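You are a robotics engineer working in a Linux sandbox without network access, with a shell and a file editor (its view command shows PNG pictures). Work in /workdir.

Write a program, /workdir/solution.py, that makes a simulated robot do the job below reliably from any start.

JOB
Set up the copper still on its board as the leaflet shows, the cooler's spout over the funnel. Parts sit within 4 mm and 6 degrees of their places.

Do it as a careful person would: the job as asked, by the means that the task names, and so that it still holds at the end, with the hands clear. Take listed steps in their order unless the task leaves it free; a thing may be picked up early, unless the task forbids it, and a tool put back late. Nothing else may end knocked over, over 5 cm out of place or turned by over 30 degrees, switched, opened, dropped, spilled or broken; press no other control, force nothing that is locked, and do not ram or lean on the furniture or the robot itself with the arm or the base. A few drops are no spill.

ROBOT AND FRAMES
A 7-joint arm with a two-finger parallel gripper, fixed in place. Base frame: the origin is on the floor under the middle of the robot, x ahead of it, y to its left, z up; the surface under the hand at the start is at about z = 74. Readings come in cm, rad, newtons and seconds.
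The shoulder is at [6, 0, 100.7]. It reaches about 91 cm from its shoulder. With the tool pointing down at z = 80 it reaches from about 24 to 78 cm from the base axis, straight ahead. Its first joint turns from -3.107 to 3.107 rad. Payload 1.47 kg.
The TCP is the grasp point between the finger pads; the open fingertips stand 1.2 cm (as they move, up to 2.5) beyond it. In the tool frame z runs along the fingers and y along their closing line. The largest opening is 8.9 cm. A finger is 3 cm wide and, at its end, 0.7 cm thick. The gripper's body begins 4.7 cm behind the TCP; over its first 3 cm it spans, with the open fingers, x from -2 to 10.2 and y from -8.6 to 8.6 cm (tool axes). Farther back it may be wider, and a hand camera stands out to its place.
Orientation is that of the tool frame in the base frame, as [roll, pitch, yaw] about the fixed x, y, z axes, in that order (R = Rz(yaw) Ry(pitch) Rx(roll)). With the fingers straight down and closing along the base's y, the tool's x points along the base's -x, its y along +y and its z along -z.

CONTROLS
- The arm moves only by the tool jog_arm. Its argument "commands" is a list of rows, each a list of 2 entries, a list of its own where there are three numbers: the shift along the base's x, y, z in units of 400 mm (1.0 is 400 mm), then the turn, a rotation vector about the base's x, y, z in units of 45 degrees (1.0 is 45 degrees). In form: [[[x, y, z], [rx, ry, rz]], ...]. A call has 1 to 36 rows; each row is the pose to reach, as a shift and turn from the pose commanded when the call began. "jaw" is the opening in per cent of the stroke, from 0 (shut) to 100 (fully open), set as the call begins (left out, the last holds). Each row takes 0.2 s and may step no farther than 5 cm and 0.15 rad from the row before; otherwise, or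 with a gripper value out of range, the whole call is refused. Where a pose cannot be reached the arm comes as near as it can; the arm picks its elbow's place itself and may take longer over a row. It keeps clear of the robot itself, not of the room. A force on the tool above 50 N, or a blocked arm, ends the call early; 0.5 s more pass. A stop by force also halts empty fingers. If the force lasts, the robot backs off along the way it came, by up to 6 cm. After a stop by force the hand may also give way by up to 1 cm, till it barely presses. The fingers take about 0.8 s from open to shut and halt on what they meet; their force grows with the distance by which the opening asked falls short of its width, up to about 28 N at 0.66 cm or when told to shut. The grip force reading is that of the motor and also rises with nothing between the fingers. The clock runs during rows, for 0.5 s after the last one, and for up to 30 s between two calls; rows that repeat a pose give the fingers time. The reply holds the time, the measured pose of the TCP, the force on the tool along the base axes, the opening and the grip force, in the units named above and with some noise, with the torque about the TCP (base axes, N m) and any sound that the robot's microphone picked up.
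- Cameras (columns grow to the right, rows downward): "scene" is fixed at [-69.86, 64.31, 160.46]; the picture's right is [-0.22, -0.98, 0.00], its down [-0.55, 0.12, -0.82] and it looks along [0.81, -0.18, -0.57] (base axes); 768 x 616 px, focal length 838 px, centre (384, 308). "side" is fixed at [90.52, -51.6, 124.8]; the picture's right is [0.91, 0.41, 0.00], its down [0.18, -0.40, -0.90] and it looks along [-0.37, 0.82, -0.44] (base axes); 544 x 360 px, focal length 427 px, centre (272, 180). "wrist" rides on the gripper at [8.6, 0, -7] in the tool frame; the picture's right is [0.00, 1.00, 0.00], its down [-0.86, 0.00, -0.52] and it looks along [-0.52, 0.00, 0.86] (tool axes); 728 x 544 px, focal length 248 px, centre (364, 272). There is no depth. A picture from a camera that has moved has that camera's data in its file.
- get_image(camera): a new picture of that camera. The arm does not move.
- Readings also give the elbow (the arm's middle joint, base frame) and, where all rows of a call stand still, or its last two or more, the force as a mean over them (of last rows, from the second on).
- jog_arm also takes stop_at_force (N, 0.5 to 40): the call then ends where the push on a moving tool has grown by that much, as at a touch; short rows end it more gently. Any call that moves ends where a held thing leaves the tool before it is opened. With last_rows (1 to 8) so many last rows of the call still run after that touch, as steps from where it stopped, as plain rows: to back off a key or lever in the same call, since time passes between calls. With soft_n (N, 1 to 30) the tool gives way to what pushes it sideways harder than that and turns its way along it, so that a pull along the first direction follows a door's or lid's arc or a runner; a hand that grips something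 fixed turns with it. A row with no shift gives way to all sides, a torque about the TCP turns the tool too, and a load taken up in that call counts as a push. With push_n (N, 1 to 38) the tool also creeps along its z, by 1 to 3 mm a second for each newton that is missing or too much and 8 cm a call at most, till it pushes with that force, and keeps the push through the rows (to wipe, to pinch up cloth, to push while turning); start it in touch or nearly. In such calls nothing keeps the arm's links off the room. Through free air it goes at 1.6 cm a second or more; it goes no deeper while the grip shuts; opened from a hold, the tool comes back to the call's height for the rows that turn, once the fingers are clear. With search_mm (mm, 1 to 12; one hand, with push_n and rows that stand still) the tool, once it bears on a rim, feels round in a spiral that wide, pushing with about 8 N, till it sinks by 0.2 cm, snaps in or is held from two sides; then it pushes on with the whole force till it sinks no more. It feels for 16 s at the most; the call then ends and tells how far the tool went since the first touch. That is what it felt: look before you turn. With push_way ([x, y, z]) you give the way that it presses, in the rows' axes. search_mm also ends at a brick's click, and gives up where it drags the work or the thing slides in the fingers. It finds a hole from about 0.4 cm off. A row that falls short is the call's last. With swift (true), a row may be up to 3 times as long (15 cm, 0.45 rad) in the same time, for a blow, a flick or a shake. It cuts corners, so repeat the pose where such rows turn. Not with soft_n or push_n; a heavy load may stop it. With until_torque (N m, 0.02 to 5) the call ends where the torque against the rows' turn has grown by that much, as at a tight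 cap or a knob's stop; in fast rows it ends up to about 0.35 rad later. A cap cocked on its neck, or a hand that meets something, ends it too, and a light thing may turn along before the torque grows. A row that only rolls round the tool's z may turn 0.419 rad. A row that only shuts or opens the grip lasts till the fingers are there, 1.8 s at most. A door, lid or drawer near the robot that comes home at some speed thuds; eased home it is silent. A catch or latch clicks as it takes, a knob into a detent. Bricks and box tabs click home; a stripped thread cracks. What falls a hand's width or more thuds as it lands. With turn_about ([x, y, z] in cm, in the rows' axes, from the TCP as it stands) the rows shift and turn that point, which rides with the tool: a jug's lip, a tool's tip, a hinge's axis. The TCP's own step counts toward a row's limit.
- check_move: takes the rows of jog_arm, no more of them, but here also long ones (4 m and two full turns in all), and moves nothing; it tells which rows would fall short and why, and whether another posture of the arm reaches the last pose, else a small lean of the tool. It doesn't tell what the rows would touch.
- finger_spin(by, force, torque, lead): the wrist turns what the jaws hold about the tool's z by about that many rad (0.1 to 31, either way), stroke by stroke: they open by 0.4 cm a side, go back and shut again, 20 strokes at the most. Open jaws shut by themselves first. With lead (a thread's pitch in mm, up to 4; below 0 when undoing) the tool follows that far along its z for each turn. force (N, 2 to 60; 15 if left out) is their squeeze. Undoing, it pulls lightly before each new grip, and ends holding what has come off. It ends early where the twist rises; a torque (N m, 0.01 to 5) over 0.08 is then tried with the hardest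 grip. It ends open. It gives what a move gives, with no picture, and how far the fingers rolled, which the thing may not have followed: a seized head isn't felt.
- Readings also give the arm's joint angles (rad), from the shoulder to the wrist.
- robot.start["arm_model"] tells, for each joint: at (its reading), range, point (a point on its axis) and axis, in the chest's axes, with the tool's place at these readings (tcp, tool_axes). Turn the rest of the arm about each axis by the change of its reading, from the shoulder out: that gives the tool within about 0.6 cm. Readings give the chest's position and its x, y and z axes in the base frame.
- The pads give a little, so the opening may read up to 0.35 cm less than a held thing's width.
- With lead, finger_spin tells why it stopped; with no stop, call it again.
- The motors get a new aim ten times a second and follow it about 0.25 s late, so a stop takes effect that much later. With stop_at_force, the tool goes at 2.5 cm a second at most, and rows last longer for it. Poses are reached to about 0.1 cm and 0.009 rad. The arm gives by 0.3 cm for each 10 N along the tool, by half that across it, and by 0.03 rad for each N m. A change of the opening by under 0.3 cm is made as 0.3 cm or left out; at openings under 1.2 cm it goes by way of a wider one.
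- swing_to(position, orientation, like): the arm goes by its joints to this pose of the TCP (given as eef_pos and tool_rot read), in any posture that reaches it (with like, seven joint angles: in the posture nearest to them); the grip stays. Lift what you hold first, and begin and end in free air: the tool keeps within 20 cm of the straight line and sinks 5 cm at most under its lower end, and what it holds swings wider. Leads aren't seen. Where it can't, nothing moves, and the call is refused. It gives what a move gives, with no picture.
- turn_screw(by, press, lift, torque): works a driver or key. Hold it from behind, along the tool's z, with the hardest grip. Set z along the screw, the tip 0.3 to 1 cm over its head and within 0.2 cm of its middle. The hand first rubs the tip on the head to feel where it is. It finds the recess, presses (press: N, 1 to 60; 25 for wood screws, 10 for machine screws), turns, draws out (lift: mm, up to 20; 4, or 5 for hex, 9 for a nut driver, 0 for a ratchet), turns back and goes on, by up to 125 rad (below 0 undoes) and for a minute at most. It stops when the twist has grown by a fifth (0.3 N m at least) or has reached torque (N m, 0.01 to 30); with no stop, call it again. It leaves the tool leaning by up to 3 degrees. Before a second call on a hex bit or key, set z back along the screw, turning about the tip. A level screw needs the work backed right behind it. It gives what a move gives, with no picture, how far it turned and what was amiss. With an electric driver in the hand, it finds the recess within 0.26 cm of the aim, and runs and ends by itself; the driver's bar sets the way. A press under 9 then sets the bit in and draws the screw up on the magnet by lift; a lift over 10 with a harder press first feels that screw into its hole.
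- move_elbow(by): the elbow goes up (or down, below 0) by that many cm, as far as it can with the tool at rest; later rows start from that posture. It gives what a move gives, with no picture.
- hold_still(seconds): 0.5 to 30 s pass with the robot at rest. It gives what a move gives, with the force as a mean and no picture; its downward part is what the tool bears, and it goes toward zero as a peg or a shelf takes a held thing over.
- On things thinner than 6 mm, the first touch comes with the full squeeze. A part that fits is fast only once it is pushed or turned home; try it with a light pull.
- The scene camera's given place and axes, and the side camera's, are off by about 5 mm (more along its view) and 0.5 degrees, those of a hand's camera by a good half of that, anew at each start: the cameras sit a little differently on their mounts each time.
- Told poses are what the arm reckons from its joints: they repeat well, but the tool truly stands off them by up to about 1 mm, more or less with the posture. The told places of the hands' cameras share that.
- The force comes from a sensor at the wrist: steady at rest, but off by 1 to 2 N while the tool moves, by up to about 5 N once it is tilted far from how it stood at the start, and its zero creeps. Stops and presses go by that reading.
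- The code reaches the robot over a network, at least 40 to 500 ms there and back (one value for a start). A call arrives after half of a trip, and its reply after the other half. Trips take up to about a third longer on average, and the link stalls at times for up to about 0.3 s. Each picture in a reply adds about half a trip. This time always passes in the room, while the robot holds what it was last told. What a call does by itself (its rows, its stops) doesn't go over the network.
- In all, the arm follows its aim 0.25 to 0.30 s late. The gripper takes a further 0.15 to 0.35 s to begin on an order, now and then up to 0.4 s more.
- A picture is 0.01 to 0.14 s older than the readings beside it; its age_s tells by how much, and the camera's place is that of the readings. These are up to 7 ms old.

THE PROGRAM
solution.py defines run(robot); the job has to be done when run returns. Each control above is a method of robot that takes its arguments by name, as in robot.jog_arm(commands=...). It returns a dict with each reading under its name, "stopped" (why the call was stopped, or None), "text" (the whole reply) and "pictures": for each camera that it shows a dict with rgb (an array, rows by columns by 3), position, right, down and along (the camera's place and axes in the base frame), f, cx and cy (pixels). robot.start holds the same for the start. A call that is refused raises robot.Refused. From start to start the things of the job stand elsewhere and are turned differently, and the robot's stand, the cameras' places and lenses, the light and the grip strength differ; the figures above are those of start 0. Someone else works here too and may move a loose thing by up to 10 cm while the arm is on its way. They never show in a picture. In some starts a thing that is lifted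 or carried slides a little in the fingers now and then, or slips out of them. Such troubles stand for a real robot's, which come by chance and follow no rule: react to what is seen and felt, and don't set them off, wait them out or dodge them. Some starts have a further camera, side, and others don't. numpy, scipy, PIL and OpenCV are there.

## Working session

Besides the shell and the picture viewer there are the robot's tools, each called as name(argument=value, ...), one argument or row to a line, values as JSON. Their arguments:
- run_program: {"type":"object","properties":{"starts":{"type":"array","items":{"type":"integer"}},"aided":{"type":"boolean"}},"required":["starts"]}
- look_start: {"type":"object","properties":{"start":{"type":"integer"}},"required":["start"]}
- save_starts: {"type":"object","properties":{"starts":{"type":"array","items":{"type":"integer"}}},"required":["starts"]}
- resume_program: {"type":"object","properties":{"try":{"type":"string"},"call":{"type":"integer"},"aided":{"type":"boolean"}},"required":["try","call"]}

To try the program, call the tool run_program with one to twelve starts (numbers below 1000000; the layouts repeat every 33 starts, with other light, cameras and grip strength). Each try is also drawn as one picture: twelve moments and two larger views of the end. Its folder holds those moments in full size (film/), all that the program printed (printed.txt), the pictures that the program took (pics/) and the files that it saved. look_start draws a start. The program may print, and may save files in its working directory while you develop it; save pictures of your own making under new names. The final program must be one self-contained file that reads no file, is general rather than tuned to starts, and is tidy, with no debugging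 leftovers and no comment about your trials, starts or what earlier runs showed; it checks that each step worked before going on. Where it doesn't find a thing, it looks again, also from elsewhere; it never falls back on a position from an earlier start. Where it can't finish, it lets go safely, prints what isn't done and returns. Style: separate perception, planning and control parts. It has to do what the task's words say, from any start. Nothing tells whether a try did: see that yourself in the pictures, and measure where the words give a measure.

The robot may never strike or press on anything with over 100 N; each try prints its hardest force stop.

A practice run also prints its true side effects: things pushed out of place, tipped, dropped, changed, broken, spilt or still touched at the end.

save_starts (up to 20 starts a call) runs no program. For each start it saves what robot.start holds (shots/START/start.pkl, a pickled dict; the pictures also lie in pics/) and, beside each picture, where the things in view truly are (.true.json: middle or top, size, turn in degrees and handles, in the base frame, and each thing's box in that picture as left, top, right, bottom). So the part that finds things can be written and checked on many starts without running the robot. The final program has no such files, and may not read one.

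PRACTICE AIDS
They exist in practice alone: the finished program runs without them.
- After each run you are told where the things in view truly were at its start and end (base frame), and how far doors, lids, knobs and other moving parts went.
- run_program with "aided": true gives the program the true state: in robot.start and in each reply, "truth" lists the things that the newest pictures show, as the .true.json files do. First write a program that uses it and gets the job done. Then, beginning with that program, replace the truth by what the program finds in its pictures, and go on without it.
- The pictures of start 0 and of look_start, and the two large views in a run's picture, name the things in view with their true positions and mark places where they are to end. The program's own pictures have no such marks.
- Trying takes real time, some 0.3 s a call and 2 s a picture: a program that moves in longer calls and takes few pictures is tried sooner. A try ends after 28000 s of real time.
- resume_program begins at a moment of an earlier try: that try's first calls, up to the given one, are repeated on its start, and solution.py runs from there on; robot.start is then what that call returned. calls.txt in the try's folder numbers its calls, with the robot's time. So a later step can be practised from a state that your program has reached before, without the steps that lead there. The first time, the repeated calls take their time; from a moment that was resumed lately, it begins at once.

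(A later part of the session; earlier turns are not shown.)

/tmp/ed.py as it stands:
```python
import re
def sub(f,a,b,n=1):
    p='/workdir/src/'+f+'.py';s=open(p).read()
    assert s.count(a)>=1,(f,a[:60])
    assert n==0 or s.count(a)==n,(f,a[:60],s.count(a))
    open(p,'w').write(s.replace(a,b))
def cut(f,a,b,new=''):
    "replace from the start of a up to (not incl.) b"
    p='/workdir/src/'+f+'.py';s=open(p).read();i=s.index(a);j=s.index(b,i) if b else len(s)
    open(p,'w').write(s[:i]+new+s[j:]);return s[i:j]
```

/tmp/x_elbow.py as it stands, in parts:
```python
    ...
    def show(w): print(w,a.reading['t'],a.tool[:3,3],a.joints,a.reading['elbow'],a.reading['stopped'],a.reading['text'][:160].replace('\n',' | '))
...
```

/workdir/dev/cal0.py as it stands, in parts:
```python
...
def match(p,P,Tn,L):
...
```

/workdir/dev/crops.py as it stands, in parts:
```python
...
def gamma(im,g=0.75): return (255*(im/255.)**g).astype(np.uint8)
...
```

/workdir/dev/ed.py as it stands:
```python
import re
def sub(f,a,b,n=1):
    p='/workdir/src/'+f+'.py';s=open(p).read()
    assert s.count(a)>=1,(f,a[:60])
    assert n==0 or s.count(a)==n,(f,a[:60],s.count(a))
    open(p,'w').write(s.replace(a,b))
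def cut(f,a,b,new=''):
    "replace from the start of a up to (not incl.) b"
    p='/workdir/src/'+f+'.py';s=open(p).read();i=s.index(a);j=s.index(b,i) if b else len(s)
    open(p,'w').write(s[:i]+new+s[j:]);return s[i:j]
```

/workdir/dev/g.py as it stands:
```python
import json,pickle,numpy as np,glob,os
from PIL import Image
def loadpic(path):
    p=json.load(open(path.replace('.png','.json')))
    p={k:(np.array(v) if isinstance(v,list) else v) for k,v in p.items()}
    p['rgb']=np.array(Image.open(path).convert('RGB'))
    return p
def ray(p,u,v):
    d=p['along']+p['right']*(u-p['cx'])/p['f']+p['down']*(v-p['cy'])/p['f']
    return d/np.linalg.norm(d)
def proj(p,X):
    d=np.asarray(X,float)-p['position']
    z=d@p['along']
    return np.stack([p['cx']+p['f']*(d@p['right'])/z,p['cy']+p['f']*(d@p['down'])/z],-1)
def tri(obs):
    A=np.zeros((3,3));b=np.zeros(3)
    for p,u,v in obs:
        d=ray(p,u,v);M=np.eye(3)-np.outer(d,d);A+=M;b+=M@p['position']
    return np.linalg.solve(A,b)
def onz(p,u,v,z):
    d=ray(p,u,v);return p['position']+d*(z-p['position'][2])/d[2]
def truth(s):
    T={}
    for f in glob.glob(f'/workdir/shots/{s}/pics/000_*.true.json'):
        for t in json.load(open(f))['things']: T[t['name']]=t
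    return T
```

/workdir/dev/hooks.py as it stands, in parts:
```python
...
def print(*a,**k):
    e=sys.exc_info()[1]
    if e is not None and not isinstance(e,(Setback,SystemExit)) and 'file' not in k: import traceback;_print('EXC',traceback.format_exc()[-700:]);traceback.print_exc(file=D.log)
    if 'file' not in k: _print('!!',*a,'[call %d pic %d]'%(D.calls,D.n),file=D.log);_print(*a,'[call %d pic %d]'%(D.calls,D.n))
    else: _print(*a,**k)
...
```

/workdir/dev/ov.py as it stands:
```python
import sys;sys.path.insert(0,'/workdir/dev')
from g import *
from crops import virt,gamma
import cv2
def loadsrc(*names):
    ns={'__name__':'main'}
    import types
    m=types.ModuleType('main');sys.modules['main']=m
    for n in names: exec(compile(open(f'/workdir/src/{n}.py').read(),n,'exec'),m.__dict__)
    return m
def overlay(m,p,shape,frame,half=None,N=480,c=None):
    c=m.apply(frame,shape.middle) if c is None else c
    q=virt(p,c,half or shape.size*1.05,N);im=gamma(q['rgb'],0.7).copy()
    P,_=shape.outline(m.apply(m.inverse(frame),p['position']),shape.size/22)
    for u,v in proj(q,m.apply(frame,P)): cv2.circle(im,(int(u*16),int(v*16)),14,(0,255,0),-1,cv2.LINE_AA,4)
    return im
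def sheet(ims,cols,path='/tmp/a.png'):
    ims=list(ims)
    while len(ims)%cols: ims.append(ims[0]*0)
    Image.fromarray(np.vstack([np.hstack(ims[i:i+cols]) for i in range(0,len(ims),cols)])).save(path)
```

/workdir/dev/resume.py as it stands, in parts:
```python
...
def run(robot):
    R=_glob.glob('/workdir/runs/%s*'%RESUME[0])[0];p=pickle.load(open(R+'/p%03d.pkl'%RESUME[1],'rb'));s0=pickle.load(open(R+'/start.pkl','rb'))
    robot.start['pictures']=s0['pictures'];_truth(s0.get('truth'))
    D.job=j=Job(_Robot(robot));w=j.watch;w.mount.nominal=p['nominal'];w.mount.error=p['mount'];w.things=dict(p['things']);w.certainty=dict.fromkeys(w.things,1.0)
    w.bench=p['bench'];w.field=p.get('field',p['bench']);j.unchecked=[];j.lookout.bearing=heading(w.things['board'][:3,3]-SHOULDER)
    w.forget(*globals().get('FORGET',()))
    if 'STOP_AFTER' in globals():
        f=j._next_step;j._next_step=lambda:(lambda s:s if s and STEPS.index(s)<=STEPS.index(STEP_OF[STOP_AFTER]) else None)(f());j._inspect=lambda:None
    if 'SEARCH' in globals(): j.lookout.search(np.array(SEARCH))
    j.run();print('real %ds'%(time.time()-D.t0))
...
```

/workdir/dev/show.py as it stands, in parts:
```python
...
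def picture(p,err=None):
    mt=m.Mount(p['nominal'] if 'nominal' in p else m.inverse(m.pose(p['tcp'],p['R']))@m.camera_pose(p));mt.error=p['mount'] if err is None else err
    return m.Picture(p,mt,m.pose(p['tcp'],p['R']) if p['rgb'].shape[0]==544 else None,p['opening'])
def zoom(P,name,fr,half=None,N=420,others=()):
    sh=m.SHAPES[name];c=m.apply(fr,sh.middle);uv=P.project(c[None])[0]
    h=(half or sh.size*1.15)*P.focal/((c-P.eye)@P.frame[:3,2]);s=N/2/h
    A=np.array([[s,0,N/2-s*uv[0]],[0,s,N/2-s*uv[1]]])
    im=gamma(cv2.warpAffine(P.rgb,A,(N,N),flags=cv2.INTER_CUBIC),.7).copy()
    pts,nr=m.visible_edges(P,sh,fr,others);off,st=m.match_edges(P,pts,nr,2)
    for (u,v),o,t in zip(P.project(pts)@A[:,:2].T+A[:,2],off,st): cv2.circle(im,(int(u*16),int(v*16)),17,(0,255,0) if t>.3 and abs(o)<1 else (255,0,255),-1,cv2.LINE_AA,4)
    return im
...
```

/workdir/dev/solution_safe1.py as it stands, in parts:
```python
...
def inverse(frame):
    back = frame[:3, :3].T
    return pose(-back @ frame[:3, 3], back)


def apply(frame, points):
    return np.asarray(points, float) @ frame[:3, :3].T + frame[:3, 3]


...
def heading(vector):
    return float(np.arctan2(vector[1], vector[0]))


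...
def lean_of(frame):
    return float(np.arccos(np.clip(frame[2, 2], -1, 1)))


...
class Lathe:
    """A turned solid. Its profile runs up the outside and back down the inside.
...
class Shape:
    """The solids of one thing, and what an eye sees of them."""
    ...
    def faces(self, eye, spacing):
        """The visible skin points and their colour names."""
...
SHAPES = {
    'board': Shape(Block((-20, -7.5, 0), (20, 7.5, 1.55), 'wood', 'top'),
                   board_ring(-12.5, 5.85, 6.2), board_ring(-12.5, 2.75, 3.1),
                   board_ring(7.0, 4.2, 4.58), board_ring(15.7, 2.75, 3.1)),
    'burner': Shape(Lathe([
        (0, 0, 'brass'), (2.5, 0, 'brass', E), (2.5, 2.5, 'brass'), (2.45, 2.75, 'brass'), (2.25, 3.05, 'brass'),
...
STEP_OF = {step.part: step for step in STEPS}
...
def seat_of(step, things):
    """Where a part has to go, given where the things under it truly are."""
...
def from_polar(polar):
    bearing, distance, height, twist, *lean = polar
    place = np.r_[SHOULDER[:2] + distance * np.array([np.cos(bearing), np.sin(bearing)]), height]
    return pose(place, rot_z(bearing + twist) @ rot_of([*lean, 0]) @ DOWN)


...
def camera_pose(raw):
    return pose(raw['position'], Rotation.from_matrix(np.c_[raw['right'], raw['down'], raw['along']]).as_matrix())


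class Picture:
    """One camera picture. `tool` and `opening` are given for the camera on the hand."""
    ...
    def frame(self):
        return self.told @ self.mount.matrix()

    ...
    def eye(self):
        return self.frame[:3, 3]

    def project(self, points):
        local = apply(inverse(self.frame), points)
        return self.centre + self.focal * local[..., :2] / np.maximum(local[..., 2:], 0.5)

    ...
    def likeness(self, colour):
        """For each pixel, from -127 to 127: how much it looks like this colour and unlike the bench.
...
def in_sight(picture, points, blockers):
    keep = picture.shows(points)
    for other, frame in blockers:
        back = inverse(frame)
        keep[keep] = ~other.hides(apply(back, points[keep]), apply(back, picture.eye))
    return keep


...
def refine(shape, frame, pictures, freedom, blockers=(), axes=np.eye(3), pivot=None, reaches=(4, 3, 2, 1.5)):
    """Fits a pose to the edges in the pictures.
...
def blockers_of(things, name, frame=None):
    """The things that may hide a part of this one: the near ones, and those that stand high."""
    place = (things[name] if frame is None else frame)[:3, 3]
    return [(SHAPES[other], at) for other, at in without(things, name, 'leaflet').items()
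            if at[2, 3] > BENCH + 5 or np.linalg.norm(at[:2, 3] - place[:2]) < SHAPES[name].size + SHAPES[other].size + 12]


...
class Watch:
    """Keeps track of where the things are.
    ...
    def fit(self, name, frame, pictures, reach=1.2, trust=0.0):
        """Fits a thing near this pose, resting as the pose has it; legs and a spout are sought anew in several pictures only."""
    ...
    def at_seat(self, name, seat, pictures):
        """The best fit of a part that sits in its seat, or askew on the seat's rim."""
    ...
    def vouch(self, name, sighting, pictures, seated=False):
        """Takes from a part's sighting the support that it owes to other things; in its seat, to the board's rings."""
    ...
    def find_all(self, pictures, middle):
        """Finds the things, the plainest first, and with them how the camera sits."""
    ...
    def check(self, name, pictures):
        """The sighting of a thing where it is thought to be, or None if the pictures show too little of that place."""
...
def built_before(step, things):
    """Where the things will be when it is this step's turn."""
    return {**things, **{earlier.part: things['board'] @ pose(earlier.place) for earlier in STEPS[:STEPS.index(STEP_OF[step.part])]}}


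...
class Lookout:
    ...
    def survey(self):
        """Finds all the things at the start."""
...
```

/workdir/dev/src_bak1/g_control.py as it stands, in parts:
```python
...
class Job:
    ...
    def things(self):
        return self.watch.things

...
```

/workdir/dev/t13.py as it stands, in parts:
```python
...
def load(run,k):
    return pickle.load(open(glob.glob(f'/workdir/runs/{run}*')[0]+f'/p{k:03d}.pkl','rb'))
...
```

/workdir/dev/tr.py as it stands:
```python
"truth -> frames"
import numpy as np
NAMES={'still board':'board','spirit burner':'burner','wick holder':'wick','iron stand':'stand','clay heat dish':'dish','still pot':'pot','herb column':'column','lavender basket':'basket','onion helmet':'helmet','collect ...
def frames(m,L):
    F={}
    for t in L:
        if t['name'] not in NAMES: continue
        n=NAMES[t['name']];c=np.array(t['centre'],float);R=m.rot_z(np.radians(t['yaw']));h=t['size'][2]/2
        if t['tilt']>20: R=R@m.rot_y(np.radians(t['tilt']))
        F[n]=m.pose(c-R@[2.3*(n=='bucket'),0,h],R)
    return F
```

```bash
cd /workdir; cat > dev/raw.py <<'EOF'
"raw.py RUN x,y,z,half pic pic ... : crops round a point from a clean run's pics"
import sys,json,glob;sys.path.insert(0,'/workdir/dev')
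from ov import *
R=glob.glob('/workdir/runs/%s*'%sys.argv[1])[0];*c,half=map(float,sys.argv[2].split(','));ims=[];N=320
for k in sys.argv[3:]:
    j=json.load(open(f'{R}/pics/{int(k):03d}_wrist.json'));im=cv2.imread(f'{R}/pics/{int(k):03d}_wrist.png')[...,::-1]
    d=np.array(c)-j['position'];z=d@j['along'];u=j['cx']+j['f']*(d@j['right'])/z;v=j['cy']+j['f']*(d@j['down'])/z;s=N/2/(half*j['f']/z)
    o=gamma(cv2.warpAffine(np.ascontiguousarray(im),np.array([[s,0,N/2-s*u],[0,s,N/2-s*v]]),(N,N),flags=cv2.INTER_CUBIC),.7).copy();cv2.putText(o,k,(4,N-6),0,.5,(255,255,0));ims.append(o)
sheet(ims,min(4,len(ims)))
EOF
python3 dev/raw.py 028_start255 57,-30,78,8 161 165 168 172 188 199 204 227 255 260 288 297 302 307 309 339
```

```text
(no output)
```

View /tmp/a.png

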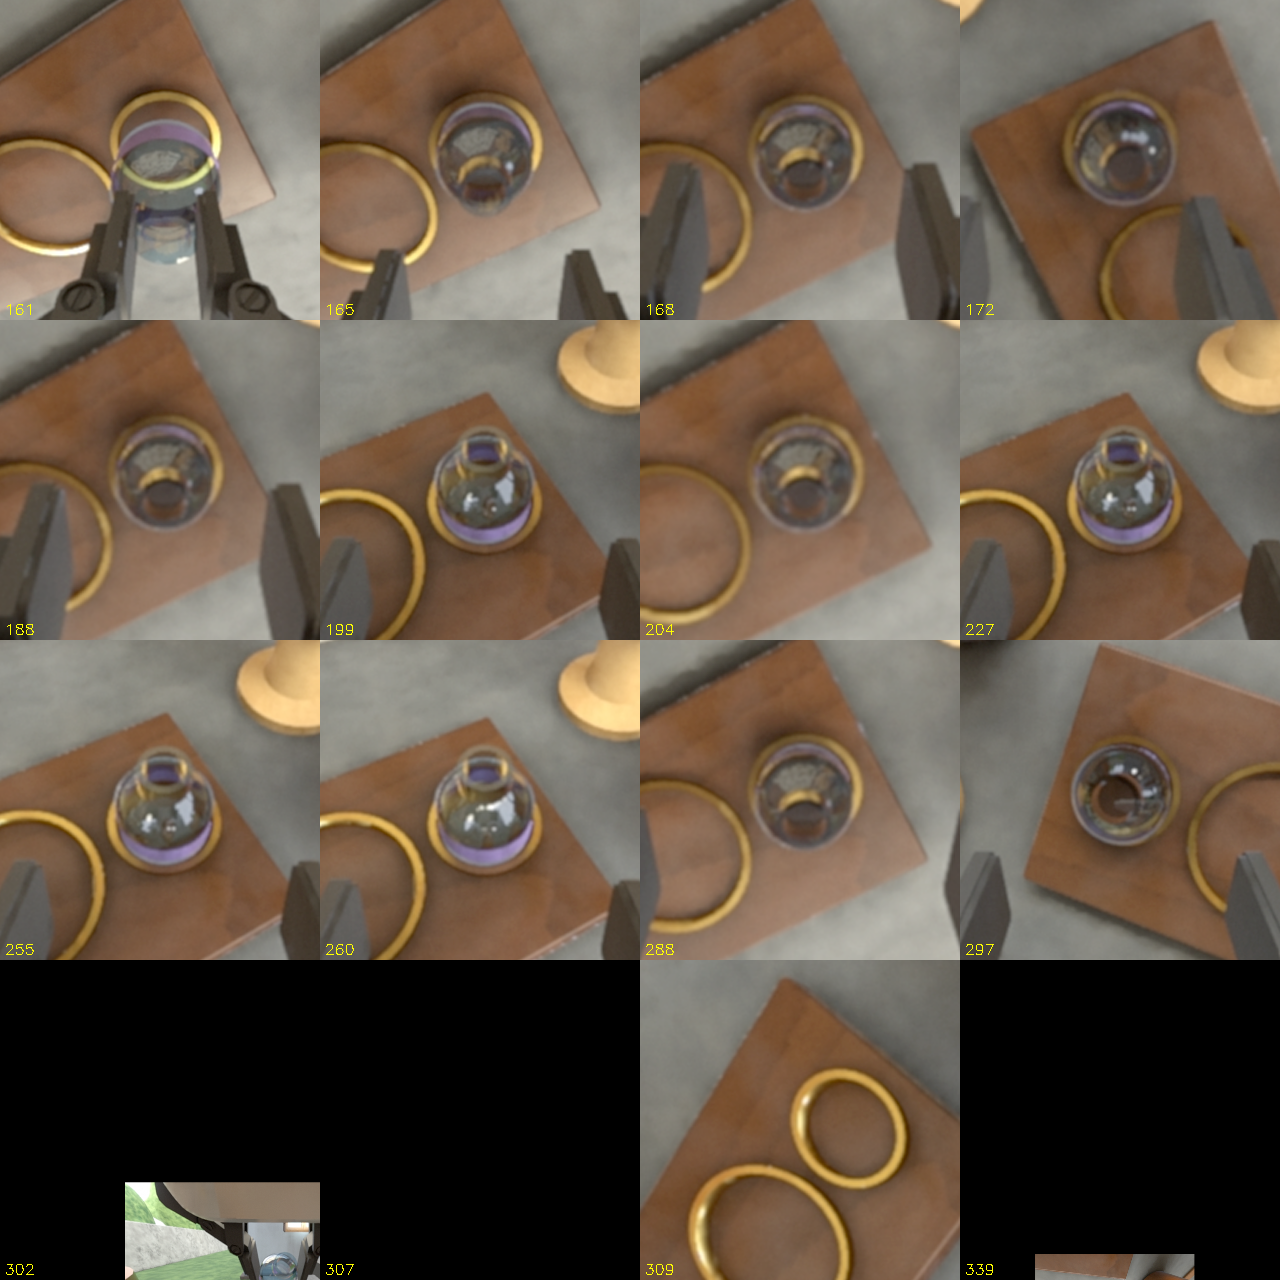

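```bash
cd /workdir; for p in burner wick stand dish pot column basket helmet flask funnel pedestal bucket coil pipe thermometer; do echo -n "$p: "; for f in runs/01[89]*/log.txt runs/02[0-6]*/log.txt; do grep -h -m1 "at_seat $p" $f | awk '{printf "%s ", $4}'; done; echo; done; grep -h "at_seat flask\|in_hand flask\|check flask\|follow flask" runs/02[1-6]*/log.txt | cut -c1-130
cat > dev/clean.py <<'EOF'
"pictures of a clean (hookless) run"
import sys,json,glob,os;sys.path.insert(0,'/workdir/dev')
from ov import *
np.set_printoptions(suppress=True,precision=2,linewidth=200)
m=loadsrc('a_head','b_shapes','c_hand','d_see','e_find','f_plan')
class Run:
    def __init__(s,run,survey=8):
        s.R=glob.glob('/workdir/runs/%s*'%run)[0];s.ids=sorted(int(os.path.basename(f)[:3]) for f in glob.glob(s.R+'/pics/*_wrist.json'))
        nom=pickle.load(open('/workdir/runs/026_start222/p001.pkl','rb'))['nominal'];s.w=w=m.Watch(np.eye(4),s.raw(0));w.mount.nominal=nom
        c=s.R+'/survey.pkl'
        if not os.path.exists(c):
            P=[s.pic(k,8.88) for k in s.ids[1:survey+1]];mid=m.from_polar([m.heading(P[1].eye-m.SHOULDER),55,74,0,0,0])[:3,3];w.find_all(P,mid)
            pickle.dump((w.things,w.mount.error,w.field,w.bench,w.certainty),open(c,'wb'))
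        w.things,w.mount.error,w.field,w.bench,w.certainty=pickle.load(open(c,'rb'))
    def raw(s,k):
        j=json.load(open(f'{s.R}/pics/{k:03d}_wrist.json'));j['rgb']=cv2.imread(f'{s.R}/pics/{k:03d}_wrist.png')[...,::-1].copy();return j
    def pic(s,k,opening):
        r=s.raw(k);return m.Picture(r,s.w.mount,m.camera_pose(r)@m.inverse(s.w.mount.nominal),opening)
if __name__=='__main__':
    r=Run(sys.argv[1]);print(r.w.mount.error,r.w.missing,{k:round(v,2) for k,v in r.w.certainty.items()})
EOF
cd dev; OMP_NUM_THREADS=1 python3 clean.py 028_start255
```

```text
burner: 1.04 0.86 0.93 0.77 0.90 0.88 0.44 0.94 0.92 0.89 1.03 0.93 0.53 0.87 0.96 0.97 0.93 0.78 0.98 
wick: 0.44 0.48 0.73 0.43 0.90 0.91 0.17 0.81 0.90 0.79 0.54 0.94 0.77 0.67 0.80 0.70 0.87 0.72 0.87 
stand: 0.69 0.71 0.68 0.87 0.01 0.64 0.74 0.76 0.91 0.79 0.90 0.71 0.91 0.75 0.85 -0.08 0.88 
dish: 1.10 1.05 -0.19 1.14 1.13 0.00 0.00 1.15 1.18 1.04 1.02 1.05 1.15 1.08 1.13 
pot: 1.04 1.06 0.02 1.01 0.98 0.97 1.09 1.01 1.08 0.88 0.99 1.05 1.00 1.09 
column: 0.57 0.24 1.13 -0.10 0.99 1.00 0.96 1.01 0.98 0.92 0.89 1.00 1.03 1.03 1.04 
basket: 0.90 0.72 0.14 -0.11 0.00 0.79 0.89 0.78 0.78 0.85 0.64 0.84 0.80 0.80 0.83 
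helmet: 1.10 0.97 0.00 0.00 1.05 1.06 0.98 0.11 0.96 0.87 0.12 1.10 1.02 1.05 
flask: 0.78 0.82 0.33 0.70 0.43 0.60 0.74 0.50 0.57 0.58 0.67 0.74 0.46 
funnel: 1.19 1.01 -0.09 1.06 1.10 1.00 1.02 1.06 1.03 1.05 1.12 1.14 1.07 
pedestal: 1.16 0.95 1.06 1.12 1.06 1.13 1.18 1.14 1.19 1.18 1.09 1.18 
bucket: 1.05 0.97 0.03 0.98 0.97 1.06 1.13 1.15 1.07 1.18 1.02 0.98 0.98 
coil: 0.79 0.46 0.14 0.20 0.70 0.62 0.65 0.78 0.73 0.59 0.59 0.64 0.55 0.73 
pipe: 0.00 0.83 0.00 0.83 0.85 0.72 0.97 0.00 0.81 0.83 0.00 0.00 0.87 0.84 0.97 
thermometer: 0.88 0.76 0.00 0.00 0.84 0.82 0.66 0.66 0.73 0.95 0.80 0.76 
  follow flask sc 0.88 sup 0.70 n 360 moved [-0.01 -0.    0.  ] 0.0deg err [-0.12 -0.19  0.01] lean 0.0/0
  follow flask sc 1.01 sup 0.78 n 181 moved [0.13 0.24 0.01] 0.0deg err [0.02 0.05 0.01] lean 0.0/0
  in_hand flask sc 0.73 sup 0.73 n 190 moved [ 0.06 -0.07  0.07] 0.2deg err [0.04 0.11 0.09] lean 0.3/0
  at_seat flask sc 0.70 sup 0.64 n 181 moved [ 0.12 -0.05  0.33] 0.9deg err [ 0.19 -0.01  0.34] lean 0.9/0
  at_seat flask sc 0.56 sup 0.50 n 569 moved [0.02 0.02 0.01] 0.0deg err [0.12 0.1  0.02] lean 0.0/0
  check flask sc 0.48 sup 0.42 n 181 moved [-0.01 -0.01  0.  ] 0.0deg err [0.11 0.08 0.02] lean 0.0/0
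  follow flask sc 0.91 sup 0.72 n 381 moved [-0.01  0.    0.  ] 0.0deg err [ 0.01 -0.1   0.01] lean 0.0/0
  follow flask sc 0.90 sup 0.72 n 180 moved [ 0.03 -0.01  0.  ] 0.0deg err [ 0.05 -0.11  0.01] lean 0.0/0
  in_hand flask sc 0.60 sup 0.60 n 188 moved [-0.    0.04  0.01] 0.2deg err [ 0.04 -0.03  0.12] lean 0.3/0
  at_seat flask sc 0.43 sup 0.37 n 172 moved [ 0.   -0.01  0.  ] 0.0deg err [ 0.04 -0.04 -0.02] lean 0.0/0
  at_seat flask sc 0.55 sup 0.49 n 558 moved [-0.02 -0.03  0.01] 0.0deg err [ 0.02 -0.07 -0.02] lean 0.0/0
  follow flask sc 0.87 sup 0.66 n 341 moved [-0.01 -0.02  0.01] 0.0deg err [ 0.2  -0.11  0.02] lean 0.0/0
  follow flask sc 0.92 sup 0.72 n 174 moved [-0.04  0.03 -0.  ] 0.0deg err [ 0.18 -0.07  0.01] lean 0.0/0
  in_hand flask sc 0.69 sup 0.69 n 188 moved [ 0.04 -0.03  0.03] 0.3deg err [0.17 0.13 0.02] lean 0.4/0
  at_seat flask sc 0.60 sup 0.54 n 173 moved [-0.02 -0.   -0.  ] 0.0deg err [ 0.15  0.09 -0.02] lean 0.0/0
  follow flask sc 0.91 sup 0.71 n 414 moved [-0.    0.01  0.  ] 0.0deg err [-0.07 -0.03  0.01] lean 0.0/0
  follow flask sc 0.84 sup 0.67 n 171 moved [-0.03 -0.07 -0.  ] 0.0deg err [-0.1  -0.11  0.  ] lean 0.0/0
  in_hand flask sc 0.77 sup 0.77 n 180 moved [ 0.06 -0.03  0.02] 0.4deg err [0.   0.07 0.17] lean 0.6/0
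  at_seat flask sc 0.74 sup 0.68 n 173 moved [-0.05  0.01  0.2 ] 1.5deg err [-0.07  0.04  0.17] lean 1.5/0
  follow flask sc 0.87 sup 0.67 n 368 moved [-0.01  0.02  0.01] 0.0deg err [-0.01 -0.01  0.01] lean 0.0/0
  follow flask sc 0.91 sup 0.71 n 376 moved [ 0.   -0.01  0.  ] 0.0deg err [-0.01  0.01  0.01] lean 0.0/0
  follow flask sc 0.95 sup 0.75 n 161 moved [ 0.   -0.01 -0.  ] 0.0deg err [-0.  0.  0.] lean 0.0/0
  in_hand flask sc 0.72 sup 0.72 n 158 moved [0.01 0.05 0.01] 0.2deg err [-0.02 -0.04  0.06] lean 0.4/0
  at_seat flask sc 0.50 sup 0.44 n 159 moved [0.02 0.03 0.  ] 0.0deg err [ 0.02  0.02 -0.01] lean 0.0/0
  at_seat flask sc 0.63 sup 0.57 n 518 moved [0.   0.04 0.  ] 0.0deg err [ 0.01  0.03 -0.01] lean 0.0/0
  check flask sc 0.36 sup 0.30 n 166 moved [0.03 0.01 0.  ] 0.0deg err [ 0.04  0.04 -0.01] lean 0.0/0
  follow flask sc 0.74 sup 0.56 n 357 moved [0.01 0.   0.01] 0.0deg err [ 0.08 -0.03  0.01] lean 0.0/0
  follow flask sc 0.80 sup 0.61 n 174 moved [-0.05  0.    0.  ] 0.0deg err [ 0.02 -0.03  0.01] lean 0.0/0
  in_hand flask sc 0.59 sup 0.59 n 173 moved [0. 0. 0.] 0.0deg err [0.1  0.01 0.13] lean 0.3/0
  at_seat flask sc 0.57 sup 0.51 n 176 moved [-0.06  0.03  0.  ] 0.0deg err [ 0.02  0.02 -0.02] lean 0.0/0
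  check flask sc 0.48 sup 0.42 n 184 moved [0.03 0.   0.  ] 0.0deg err [ 0.05  0.02 -0.02] lean 0.0/0
  follow flask sc 0.84 sup 0.65 n 426 moved [-0.01 -0.    0.  ] 0.0deg err [ 0.01 -0.    0.01] lean 0.0/0
  follow flask sc 0.87 sup 0.69 n 170 moved [-0.03  0.01 -0.  ] 0.0deg err [-0.02  0.01  0.  ] lean 0.0/0
  in_hand flask sc 0.68 sup 0.68 n 186 moved [-0.    0.03  0.  ] 0.1deg err [-0.03  0.07  0.05] lean 0.4/0
  at_seat flask sc 0.58 sup 0.52 n 180 moved [0.16 0.34 0.82] 2.0deg err [0.21 0.37 0.81] lean 2.0/0
  at_seat flask sc 0.54 sup 0.48 n 548 moved [ 0.02 -0.02 -0.  ] 0.0deg err [-0.02  0.06 -0.01] lean 0.0/0
  check flask sc 0.34 sup 0.28 n 164 moved [ 0.04  0.04 -0.  ] 0.0deg err [ 0.02  0.09 -0.01] lean 0.0/0
  follow flask sc 0.82 sup 0.62 n 420 moved [-0.   -0.01 -0.  ] 0.0deg err [ 0.07 -0.1  -0.  ] lean 0.0/0
  follow flask sc 0.93 sup 0.74 n 349 moved [ 0. -0.  0.] 0.0deg err [-0.07 -0.04  0.01] lean 0.0/0
  follow flask sc 1.01 sup 0.82 n 173 moved [-0.01  0.04  0.  ] 0.0deg err [-0.08 -0.    0.01] lean 0.0/0
  in_hand flask sc 0.68 sup 0.68 n 182 moved [ 0.02 -0.01  0.03] 0.0deg err [-0.03  0.03  0.09] lean 0.3/0
  at_seat flask sc 0.67 sup 0.61 n 172 moved [-0.    0.02 -0.01] 2.4deg err [-0.11 -0.03 -0.04] lean 2.4/0
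  follow flask sc 0.75 sup 0.58 n 326 moved [ 0.02 -0.01 -0.  ] 0.0deg err [ 0.14 -0.04  0.  ] lean 0.0/0
  follow flask sc 0.84 sup 0.67 n 171 moved [-0.06 -0.    0.  ] 0.0deg err [ 0.05 -0.03  0.  ] lean 0.0/0
  in_hand flask sc 0.72 sup 0.72 n 181 moved [ 0.1  -0.02  0.05] 0.3deg err [ 0.11 -0.03  0.05] lean 0.7/0
  at_seat flask sc 0.74 sup 0.68 n 155 moved [-0.53  0.5   0.59] 14.7deg err [ 0.09 -0.01  0.49] lean 14.7/0
  at_seat flask sc 0.45 sup 0.39 n 542 moved [ 0.03 -0.    0.  ] 0.0deg err [ 0.14 -0.03  0.  ] lean 0.0/0
  check flask sc 0.24 sup 0.18 n 181 moved [-0.01  0.01  0.  ] 0.0deg err [ 0.13 -0.02  0.  ] lean 0.0/0
  check flask sc 0.48 sup 0.42 n 96 moved [-0.03  0.05  0.  ] 0.0deg err [0.11 0.03 0.  ] lean 0.0/0
  follow flask sc 0.89 sup 0.70 n 349 moved [0.01 0.01 0.01] 0.0deg err [-0.    0.04  0.02] lean 0.0/0
  follow flask sc 0.95 sup 0.72 n 162 moved [ 0.01 -0.01 -0.  ] 0.0deg err [-0.    0.02  0.01] lean 0.0/0
  in_hand flask sc 0.69 sup 0.69 n 163 moved [-0.02 -0.02  0.02] 0.2deg err [0.04 0.07 0.05] lean 0.5/0
  at_seat flask sc 0.46 sup 0.40 n 164 moved [-0.07 -0.04  0.  ] 0.0deg err [ 0.03  0.08 -0.01] lean 0.0/0
  at_seat flask sc 0.59 sup 0.53 n 516 moved [-0.06 -0.05  0.  ] 0.0deg err [ 0.04  0.08 -0.01] lean 0.0/0
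  check flask sc 0.34 sup 0.28 n 172 moved [0.01 0.02 0.  ] 0.0deg err [ 0.06  0.1  -0.01] lean 0.0/0
  check flask sc 0.25 sup 0.19 n 102 moved [ 0.02 -0.05 -0.  ] 0.0deg err [ 0.08  0.05 -0.01] lean 0.0/0
[ 0.    0.09 -0.69  0.   -0.   -0.  ] [] {'board': 1.05, 'leaflet': 1.1, 'pedestal': 1.05, 'dish': 1.06, 'pot': 0.79, 'bucket': 1.03, 'stand': 0.94, 'cradle': 0.87, 'pipe': 0.88, 'helmet': 0.81, 'coil': 0.87, 'column': 0.86, 'burner': 0.73, 'basket': 0.86, 'flask': 0.8, 'rack': 1.12, 'funnel': 0.67, 'thermometer': 0.94, 'wick': 0.71}
```

```bash
cd /workdir/dev; cat > t22.py <<'EOF'
from clean import *
import show
r=Run('028_start255');w=r.w;st=m.STEP_OF['flask'];w.things=m.built_before(st,w.things);seat=m.seat_of(st,w.things);w.things['flask']=seat
ims=[]
for ks in ([165],[168],[170],[172],[199],[165,168,170,172],[188,190,194],[309]):
    P=[r.pic(k,4.8) for k in ks];f=w.fit('flask',seat,P,.4,.08);s0=f.support;c0=f.colour;v=w.vouch('flask',f,P,True);a=w.at_seat('flask',seat,P)
    print(ks,'%.2f col %.2f vouched %.2f'%(s0,c0,v.support),f.frame[:3,3]-seat[:3,3],'at_seat %.2f'%a.score,a.frame[:3,3]-seat[:3,3],np.degrees(m.lean_of(a.frame)))
    if len(ks)==1: ims.append(show.zoom(P[0],'flask',seat))
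sheet(ims,3)
EOF
OMP_NUM_THREADS=1 python3 t22.py
```

```text
[165] 0.54 col -0.41 vouched 0.54 [-0.02  0.01 -0.  ] at_seat 0.60 [-0.02  0.01 -0.  ] 2.699869328381916e-06
[168] 0.57 col -0.67 vouched 0.38 [ 0.32 -0.23 -0.  ] at_seat 0.44 [ 0.32 -0.23 -0.  ] 2.9575586669421963e-06
[170] 0.46 col -0.52 vouched 0.31 [ 0.07 -0.    0.  ] at_seat 0.62 [-0.01 -0.3   0.54] 6.858762043861827
[172] 0.52 col -0.60 vouched 0.36 [ 0.02 -0.03  0.  ] at_seat 0.42 [ 0.02 -0.03  0.  ] 2.699869328381916e-06
[199] 0.57 col -0.34 vouched 0.57 [0.01 0.01 0.  ] at_seat 0.63 [0.01 0.01 0.  ] 3.078324659199975e-06
[165, 168, 170, 172] 0.53 col -0.53 vouched 0.42 [ 0.01 -0.01  0.  ] at_seat 0.48 [ 0.01 -0.01  0.  ] 3.1945284701301985e-06
[188, 190, 194] 0.47 col -0.51 vouched 0.30 [ 0.04 -0.02  0.  ] at_seat 0.36 [ 0.04 -0.02  0.  ] 3.4150945850063763e-06
[309] 0.43 col -0.95 vouched 0.29 [-0.65 -0.42 -0.  ] at_seat 0.35 [-0.65 -0.42 -0.  ] 3.078324659199975e-06
```

View /tmp/a.png

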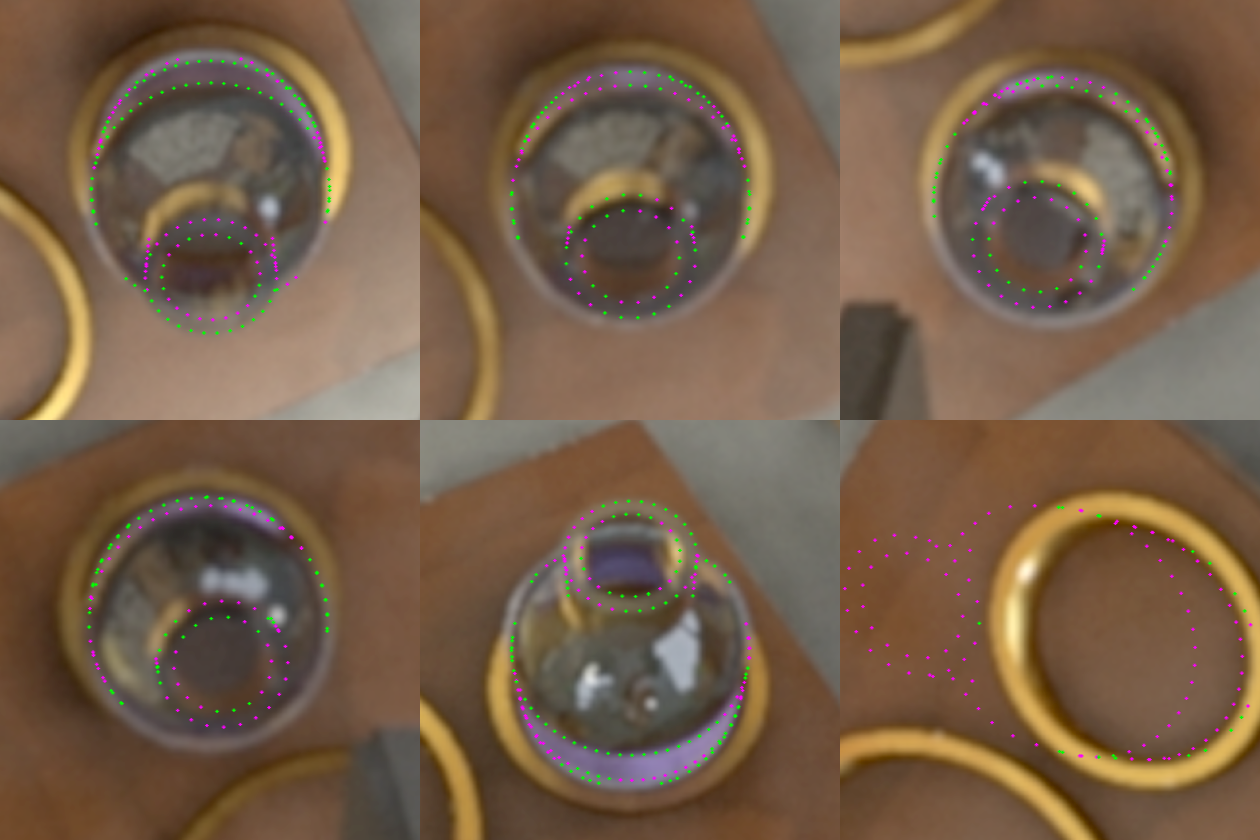

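```bash
cd /workdir/dev; cat > t23.py <<'EOF'
from show import *
import re
E='edge'
def flask(sh):
    return m.Shape(m.Lathe([(0,0,'glass'),(2.3,0,'glass'),(2.5,.3,'glass'),(2.52,.8,'lavender',E),(2.52,2.2,'glass',E),*[(r,z,'glass') for r,z in sh],(1.2,5.6,'glass',E),(.9,5.6,'glass',E),(.9,4.3,'glass'),(0,4.3,None)]))
V={'old':[(2.4,2.9),(1.2,4.3)],'a':[(2.5,2.6),(2.35,3.05),(2.0,3.55),(1.55,4.0),(1.2,4.3)],'b':[(2.5,2.8),(2.4,3.2),(2.1,3.65),(1.6,4.05),(1.2,4.3)],'c':[(2.5,2.4),(2.4,2.8),(2.1,3.3),(1.6,3.85),(1.2,4.3)],'d':[(2.5,3.0),(2.4,3.4),(2.1,3.85),(1.6,4.2),(1.2,4.4)]}
data=[]
for f in sorted(glob.glob('/workdir/runs/02[1-6]*/log.txt')):
    k=0
    for l in open(f):
        g=re.match(r' \[pic (\d+)',l)
        if g:k=int(g[1])
        g=re.match(r'  (follow|in_hand|at_seat) flask',l)
        if g and k>8:
            for kk in ([k] if ' n 5' not in l else [k-2,k-1,k]): data.append((g[1],os.path.dirname(f),kk))
if __name__=='__main__':
  res={};ims=[]
  for kind,R,k in data:
    p=load(R,k);P=picture(p);T=tr.frames(m,p['truth'])
    if 'flask' not in T: continue
    for n,sh in V.items():
        S=V[n]=flask(sh) if isinstance(sh,list) else sh
        s=m.refine(S,T['flask'],[P],[.2,.2,.02,0,0,0],m.blockers_of(p['things'],'flask',T['flask']));res.setdefault((kind,n),[]).append((s.support,s.count))
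    if kind=='follow' and len(ims)<8:
        m.SHAPES['flask']=V['b'];ims.append(zoom(P,'flask',s.frame))
  for k,v in res.items(): print(k,np.mean(v,0).round(3),np.min(v,0).round(2))
  sheet(ims,4)
EOF
sed -i '1a import os' t23.py; OMP_NUM_THREADS=1 python3 t23.py
```

```text
('follow', 'old') [  0.723 171.9  ] [  0.62 160.  ]
('follow', 'a') [  0.72 178.9 ] [  0.64 172.  ]
('follow', 'b') [  0.661 183.6  ] [  0.61 177.  ]
('follow', 'c') [  0.724 185.4  ] [  0.65 181.  ]
('follow', 'd') [  0.629 181.6  ] [  0.57 172.  ]
('in_hand', 'old') [  0.647 178.4  ] [  0.52 159.  ]
('in_hand', 'a') [  0.648 180.3  ] [  0.52 164.  ]
('in_hand', 'b') [  0.651 179.5  ] [  0.53 165.  ]
('in_hand', 'c') [  0.654 180.7  ] [  0.52 164.  ]
('in_hand', 'd') [  0.653 179.   ] [  0.53 164.  ]
('at_seat', 'old') [  0.655 140.893] [ 0.54 95.  ]
('at_seat', 'a') [  0.649 145.   ] [ 0.48 62.  ]
('at_seat', 'b') [  0.654 144.786] [ 0.49 46.  ]
('at_seat', 'c') [  0.673 154.786] [  0.54 101.  ]
('at_seat', 'd') [  0.648 142.179] [ 0.49 46.  ]
```

View /tmp/a.png

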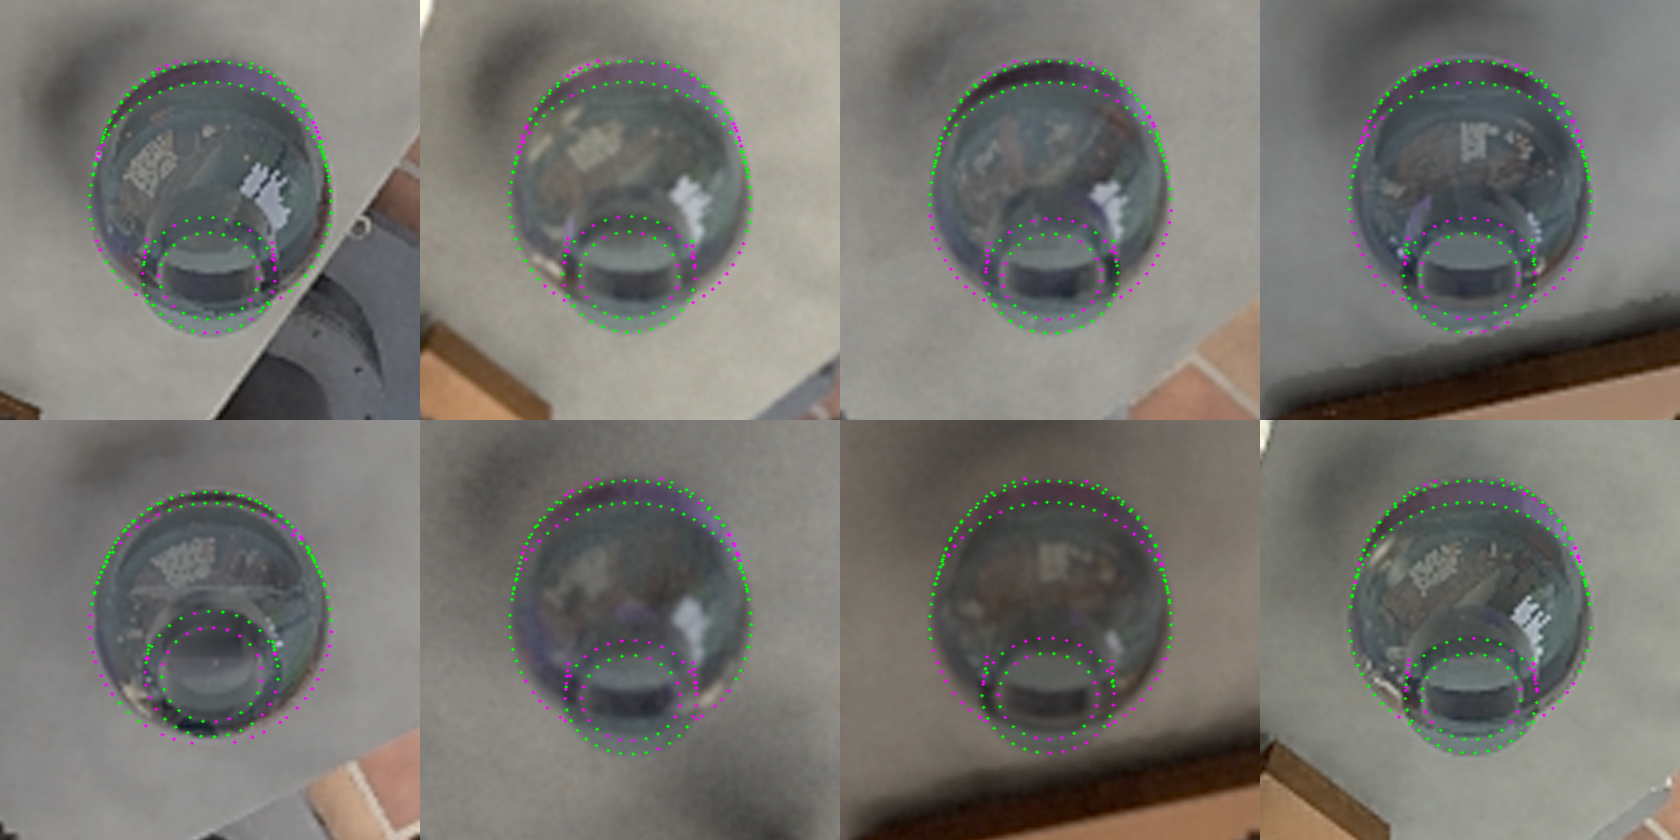

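```bash
cd /workdir; cat > /tmp/e4.py <<'EOF'
import sys;sys.path.insert(0,'/workdir/dev')
from ed import sub,cut
sub('b_shapes','''        (2.4, 2.9, 'glass'), (1.2, 4.3, 'glass'), (1.2, 5.6, 'glass', E), (0.9, 5.6, 'glass', E), (0.9, 4.3, 'glass'),
        (0, 4.3, None)])),''','''        (2.5, 2.4, 'glass'), (2.4, 2.8, 'glass'), (2.1, 3.3, 'glass'), (1.6, 3.85, 'glass'), (1.2, 4.3, 'glass'),
        (1.2, 5.6, 'glass', E), (0.9, 5.6, 'glass', E), (0.9, 4.3, 'glass'), (0, 4.3, None)])),''')
sub('d_see','''def bareness(''','''def cover(shape, frame, pictures, blockers):
    """From -1 to 1: how unlike the board and its rings a thing looks; that is all that tells glass from them."""
    values = [np.zeros(5)]
    for picture in pictures:
        points = apply(frame, shape.faces(apply(inverse(frame), picture.eye), shape.grain)[0])
        pixels = picture.pixels(picture.project(points[in_sight(picture, points, blockers)]))
        values.append(np.maximum(picture.likeness('wood')[pixels], picture.likeness('brass')[pixels]))
    return float(-np.concatenate(values).mean() / 127)


def bareness(''')
sub('e_find','''        own = refine(shape, frame, rests, np.zeros(6), blockers_of(self.things, name, frame), reaches=(1.5,))
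''','''        blockers = blockers_of(self.things, name, frame)
        own = refine(shape, frame, rests, np.zeros(6), blockers, reaches=(1.5,))
''')
sub('e_find','''            sighting.colour = 0.2 if name == 'flask' else sighting.colour if seated else min(sighting.colour, 0.2)
''','''            colour = cover(shape, frame, rests, blockers) if name == 'flask' else sighting.colour
            sighting.colour = colour if seated else min(colour, 0.2)
''')
EOF
python3 /tmp/e4.py; cd dev; cat > t22.py <<'EOF'
from clean import *
import show,t23,tr
show.m=m
r=Run('028_start255');w=r.w;st=m.STEP_OF['flask'];w.things=m.built_before(st,w.things);seat=m.seat_of(st,w.things);w.things['flask']=seat
def rep(tag,w,seat,P):
    f=w.fit('flask',seat,P,.4,.08);s0=f.support;v=w.vouch('flask',f,P,True);a=w.at_seat('flask',seat,P);w.things['flask']=seat;c=w.check('flask',P)
    print(tag,'%.2f vouched %.2f col %.2f'%(s0,v.support,v.colour),f.frame[:3,3]-seat[:3,3],'at_seat %.2f'%a.score,a.frame[:3,3]-seat[:3,3],'%.1f'%np.degrees(m.lean_of(a.frame)),'check',c and '%.2f'%c.score)
for ks in ([165],[168],[170],[172],[199],[165,168,170,172],[188,190,194],[309],[311],[313],[309,311,313],r.ids[1:9]): rep(ks,w,seat,[r.pic(k,4.8) for k in ks])
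for kind,R,k in t23.data:
    if kind=='at_seat':
        p=show.load(R,k);w.things=dict(p['things']);rep((R[-8:],k),w,m.seat_of(st,w.things),[show.picture(p)])
EOF
OMP_NUM_THREADS=1 python3 t22.py
```

```text
[165] 0.54 vouched 0.49 col 0.03 [-0.01  0.   -0.  ] at_seat 0.50 [-0.01  0.   -0.  ] 0.0 check 0.50
[168] 0.51 vouched 0.31 col -0.19 [ 0.02 -0.07  0.  ] at_seat 0.26 [ 0.02 -0.07  0.  ] 0.0 check 0.24
[170] 0.51 vouched 0.19 col -0.10 [ 0.11  0.08 -0.  ] at_seat 0.50 [-0.01 -0.31  0.47] 6.7 check 0.25
[172] 0.58 vouched 0.24 col 0.02 [ 0.01 -0.07 -0.  ] at_seat 0.25 [ 0.01 -0.07 -0.  ] 0.0 check 0.25
[199] 0.59 vouched 0.59 col 0.12 [0.01 0.01 0.  ] at_seat 0.62 [0.01 0.01 0.  ] 0.0 check 0.62
[165, 168, 170, 172] 0.53 vouched 0.37 col -0.05 [ 0.03 -0.02 -0.  ] at_seat 0.36 [ 0.03 -0.02 -0.  ] 0.0 check 0.36
[188, 190, 194] 0.51 vouched 0.24 col -0.07 [ 0.06 -0.03 -0.  ] at_seat 0.22 [ 0.06 -0.03 -0.  ] 0.0 check 0.23
[309] 0.44 vouched 0.26 col -0.77 [-0.65 -0.41 -0.  ] at_seat 0.03 [-0.65 -0.41 -0.  ] 0.0 check -0.12
[311] 0.33 vouched 0.14 col -0.77 [-0.23 -0.05 -0.  ] at_seat -0.09 [-0.23 -0.05 -0.  ] 0.0 check -0.11
[313] 0.00 vouched 0.00 col -0.00 [0. 0. 0.] at_seat 0.00 [0. 0. 0.] 0.0 check None
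[309, 311, 313] 0.35 vouched 0.26 col -0.81 [-0.62 -0.32 -0.  ] at_seat 0.02 [-0.62 -0.32 -0.  ] 0.0 check -0.11
[5, 7, 10, 14, 17, 19, 22, 25] 0.24 vouched 0.13 col -0.69 [-0.1   0.07 -0.  ] at_seat -0.07 [-0.1   0.07 -0.  ] 0.0 check -0.09
('start150', 44) 0.62 vouched 0.53 col -0.12 [-0.01 -0.    0.  ] at_seat 0.49 [-0.01 -0.    0.  ] 0.0 check 0.54
('start150', 45) 0.80 vouched 0.55 col -0.04 [0.01 0.04 0.  ] at_seat 0.53 [0.01 0.04 0.  ] 0.0 check 0.44
('start150', 46) 0.67 vouched 0.44 col -0.16 [-0.01  0.04 -0.  ] at_seat 0.39 [-0.01  0.04 -0.  ] 0.0 check 0.37
('start150', 47) 0.75 vouched 0.59 col 0.06 [0.05 0.13 0.  ] at_seat 0.61 [0.05 0.13 0.  ] 0.0 check 0.56
('start157', 41) 0.65 vouched 0.52 col -0.07 [-0.03  0.01  0.  ] at_seat 0.50 [-0.03  0.01  0.  ] 0.0 check 0.55
('start157', 42) 0.57 vouched 0.47 col -0.07 [-0.03  0.03  0.  ] at_seat 0.45 [-0.03  0.03  0.  ] 0.0 check 0.45
('start157', 43) 0.65 vouched 0.43 col -0.29 [-0.06  0.04  0.  ] at_seat 0.34 [-0.06  0.04  0.  ] 0.0 check 0.36
('start157', 44) 0.62 vouched 0.37 col -0.06 [-0.06  0.03  0.  ] at_seat 0.36 [-0.06  0.03  0.  ] 0.0 check 0.32
('start164', 42) 0.60 vouched 0.48 col -0.01 [-0.03  0.01 -0.  ] at_seat 0.48 [-0.03  0.01 -0.  ] 0.0 check 0.48
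('start169', 55) 0.64 vouched 0.31 col -0.13 [0.01 0.04 0.  ] at_seat 0.27 [0.01 0.04 0.  ] 0.0 check 0.34
('start177', 74) 0.76 vouched 0.43 col 0.07 [ 0.01  0.02 -0.  ] at_seat 0.45 [ 0.01  0.02 -0.  ] 0.0 check 0.47
('start177', 75) 0.85 vouched 0.72 col -0.03 [-0.03 -0.01 -0.  ] at_seat 0.72 [-0.03 -0.01 -0.  ] 0.0 check 0.67
('start177', 76) 0.65 vouched 0.44 col -0.18 [0.05 0.08 0.  ] at_seat 0.71 [ 0.28 -0.43  0.01] 9.7 check 0.41
('start177', 77) 0.85 vouched 0.69 col 0.16 [-0.03  0.07 -0.  ] at_seat 0.74 [-0.03  0.07 -0.  ] 0.0 check 0.76
('start195', 35) 0.53 vouched 0.31 col -0.12 [-0.   -0.02  0.  ] at_seat 0.27 [-0.   -0.02  0.  ] 0.0 check 0.27
('start202', 54) 0.65 vouched 0.36 col -0.20 [ 0.05 -0.02  0.  ] at_seat 0.30 [ 0.05 -0.02  0.  ] 0.0 check 0.31
('start202', 55) 0.77 vouched 0.62 col -0.13 [-0.03  0.02  0.  ] at_seat 0.58 [-0.03  0.02  0.  ] 0.0 check 0.55
('start202', 56) 0.67 vouched 0.48 col 0.12 [ 0.   -0.05  0.  ] at_seat 0.52 [ 0.   -0.05  0.  ] 0.0 check 0.51
('start202', 57) 0.68 vouched 0.29 col 0.02 [ 0.05 -0.07  0.  ] at_seat 0.63 [-0.09  0.36  0.07] 7.5 check 0.35
('start223', 34) 0.64 vouched 0.42 col -0.15 [-0.   -0.03  0.  ] at_seat 0.37 [-0.   -0.03  0.  ] 0.0 check 0.30
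('start224', 47) 0.54 vouched 0.53 col 0.02 [-0.04  0.02  0.  ] at_seat 0.54 [-0.04  0.02  0.  ] 0.0 check 0.54
('start224', 48) 0.54 vouched 0.42 col -0.12 [ 0.02 -0.02  0.  ] at_seat 0.38 [ 0.02 -0.02  0.  ] 0.0 check 0.36
('start224', 49) 0.58 vouched 0.29 col -0.29 [ 0.01 -0.01  0.  ] at_seat 0.20 [ 0.01 -0.01  0.  ] 0.0 check 0.19
('start224', 50) 0.57 vouched 0.46 col -0.08 [ 0.02 -0.1  -0.  ] at_seat 0.73 [0.16 0.35 0.37] 8.9 check 0.53
('start233', 34) 0.76 vouched 0.37 col -0.02 [-0.02 -0.05  0.  ] at_seat 0.37 [-0.02 -0.05  0.  ] 0.0 check 0.40
('start233', 35) 0.87 vouched 0.79 col -0.03 [-0.  0.  0.] at_seat 0.79 [-0.  0.  0.] 0.0 check 0.79
('start233', 36) 0.71 vouched 0.39 col -0.14 [-0.01 -0.02  0.  ] at_seat 0.35 [-0.01 -0.02  0.  ] 0.0 check 0.35
('start233', 37) 0.76 vouched 0.56 col -0.00 [-0.02 -0.11 -0.  ] at_seat 0.73 [ 0.24 -0.05  0.15] 3.0 check 0.59
```

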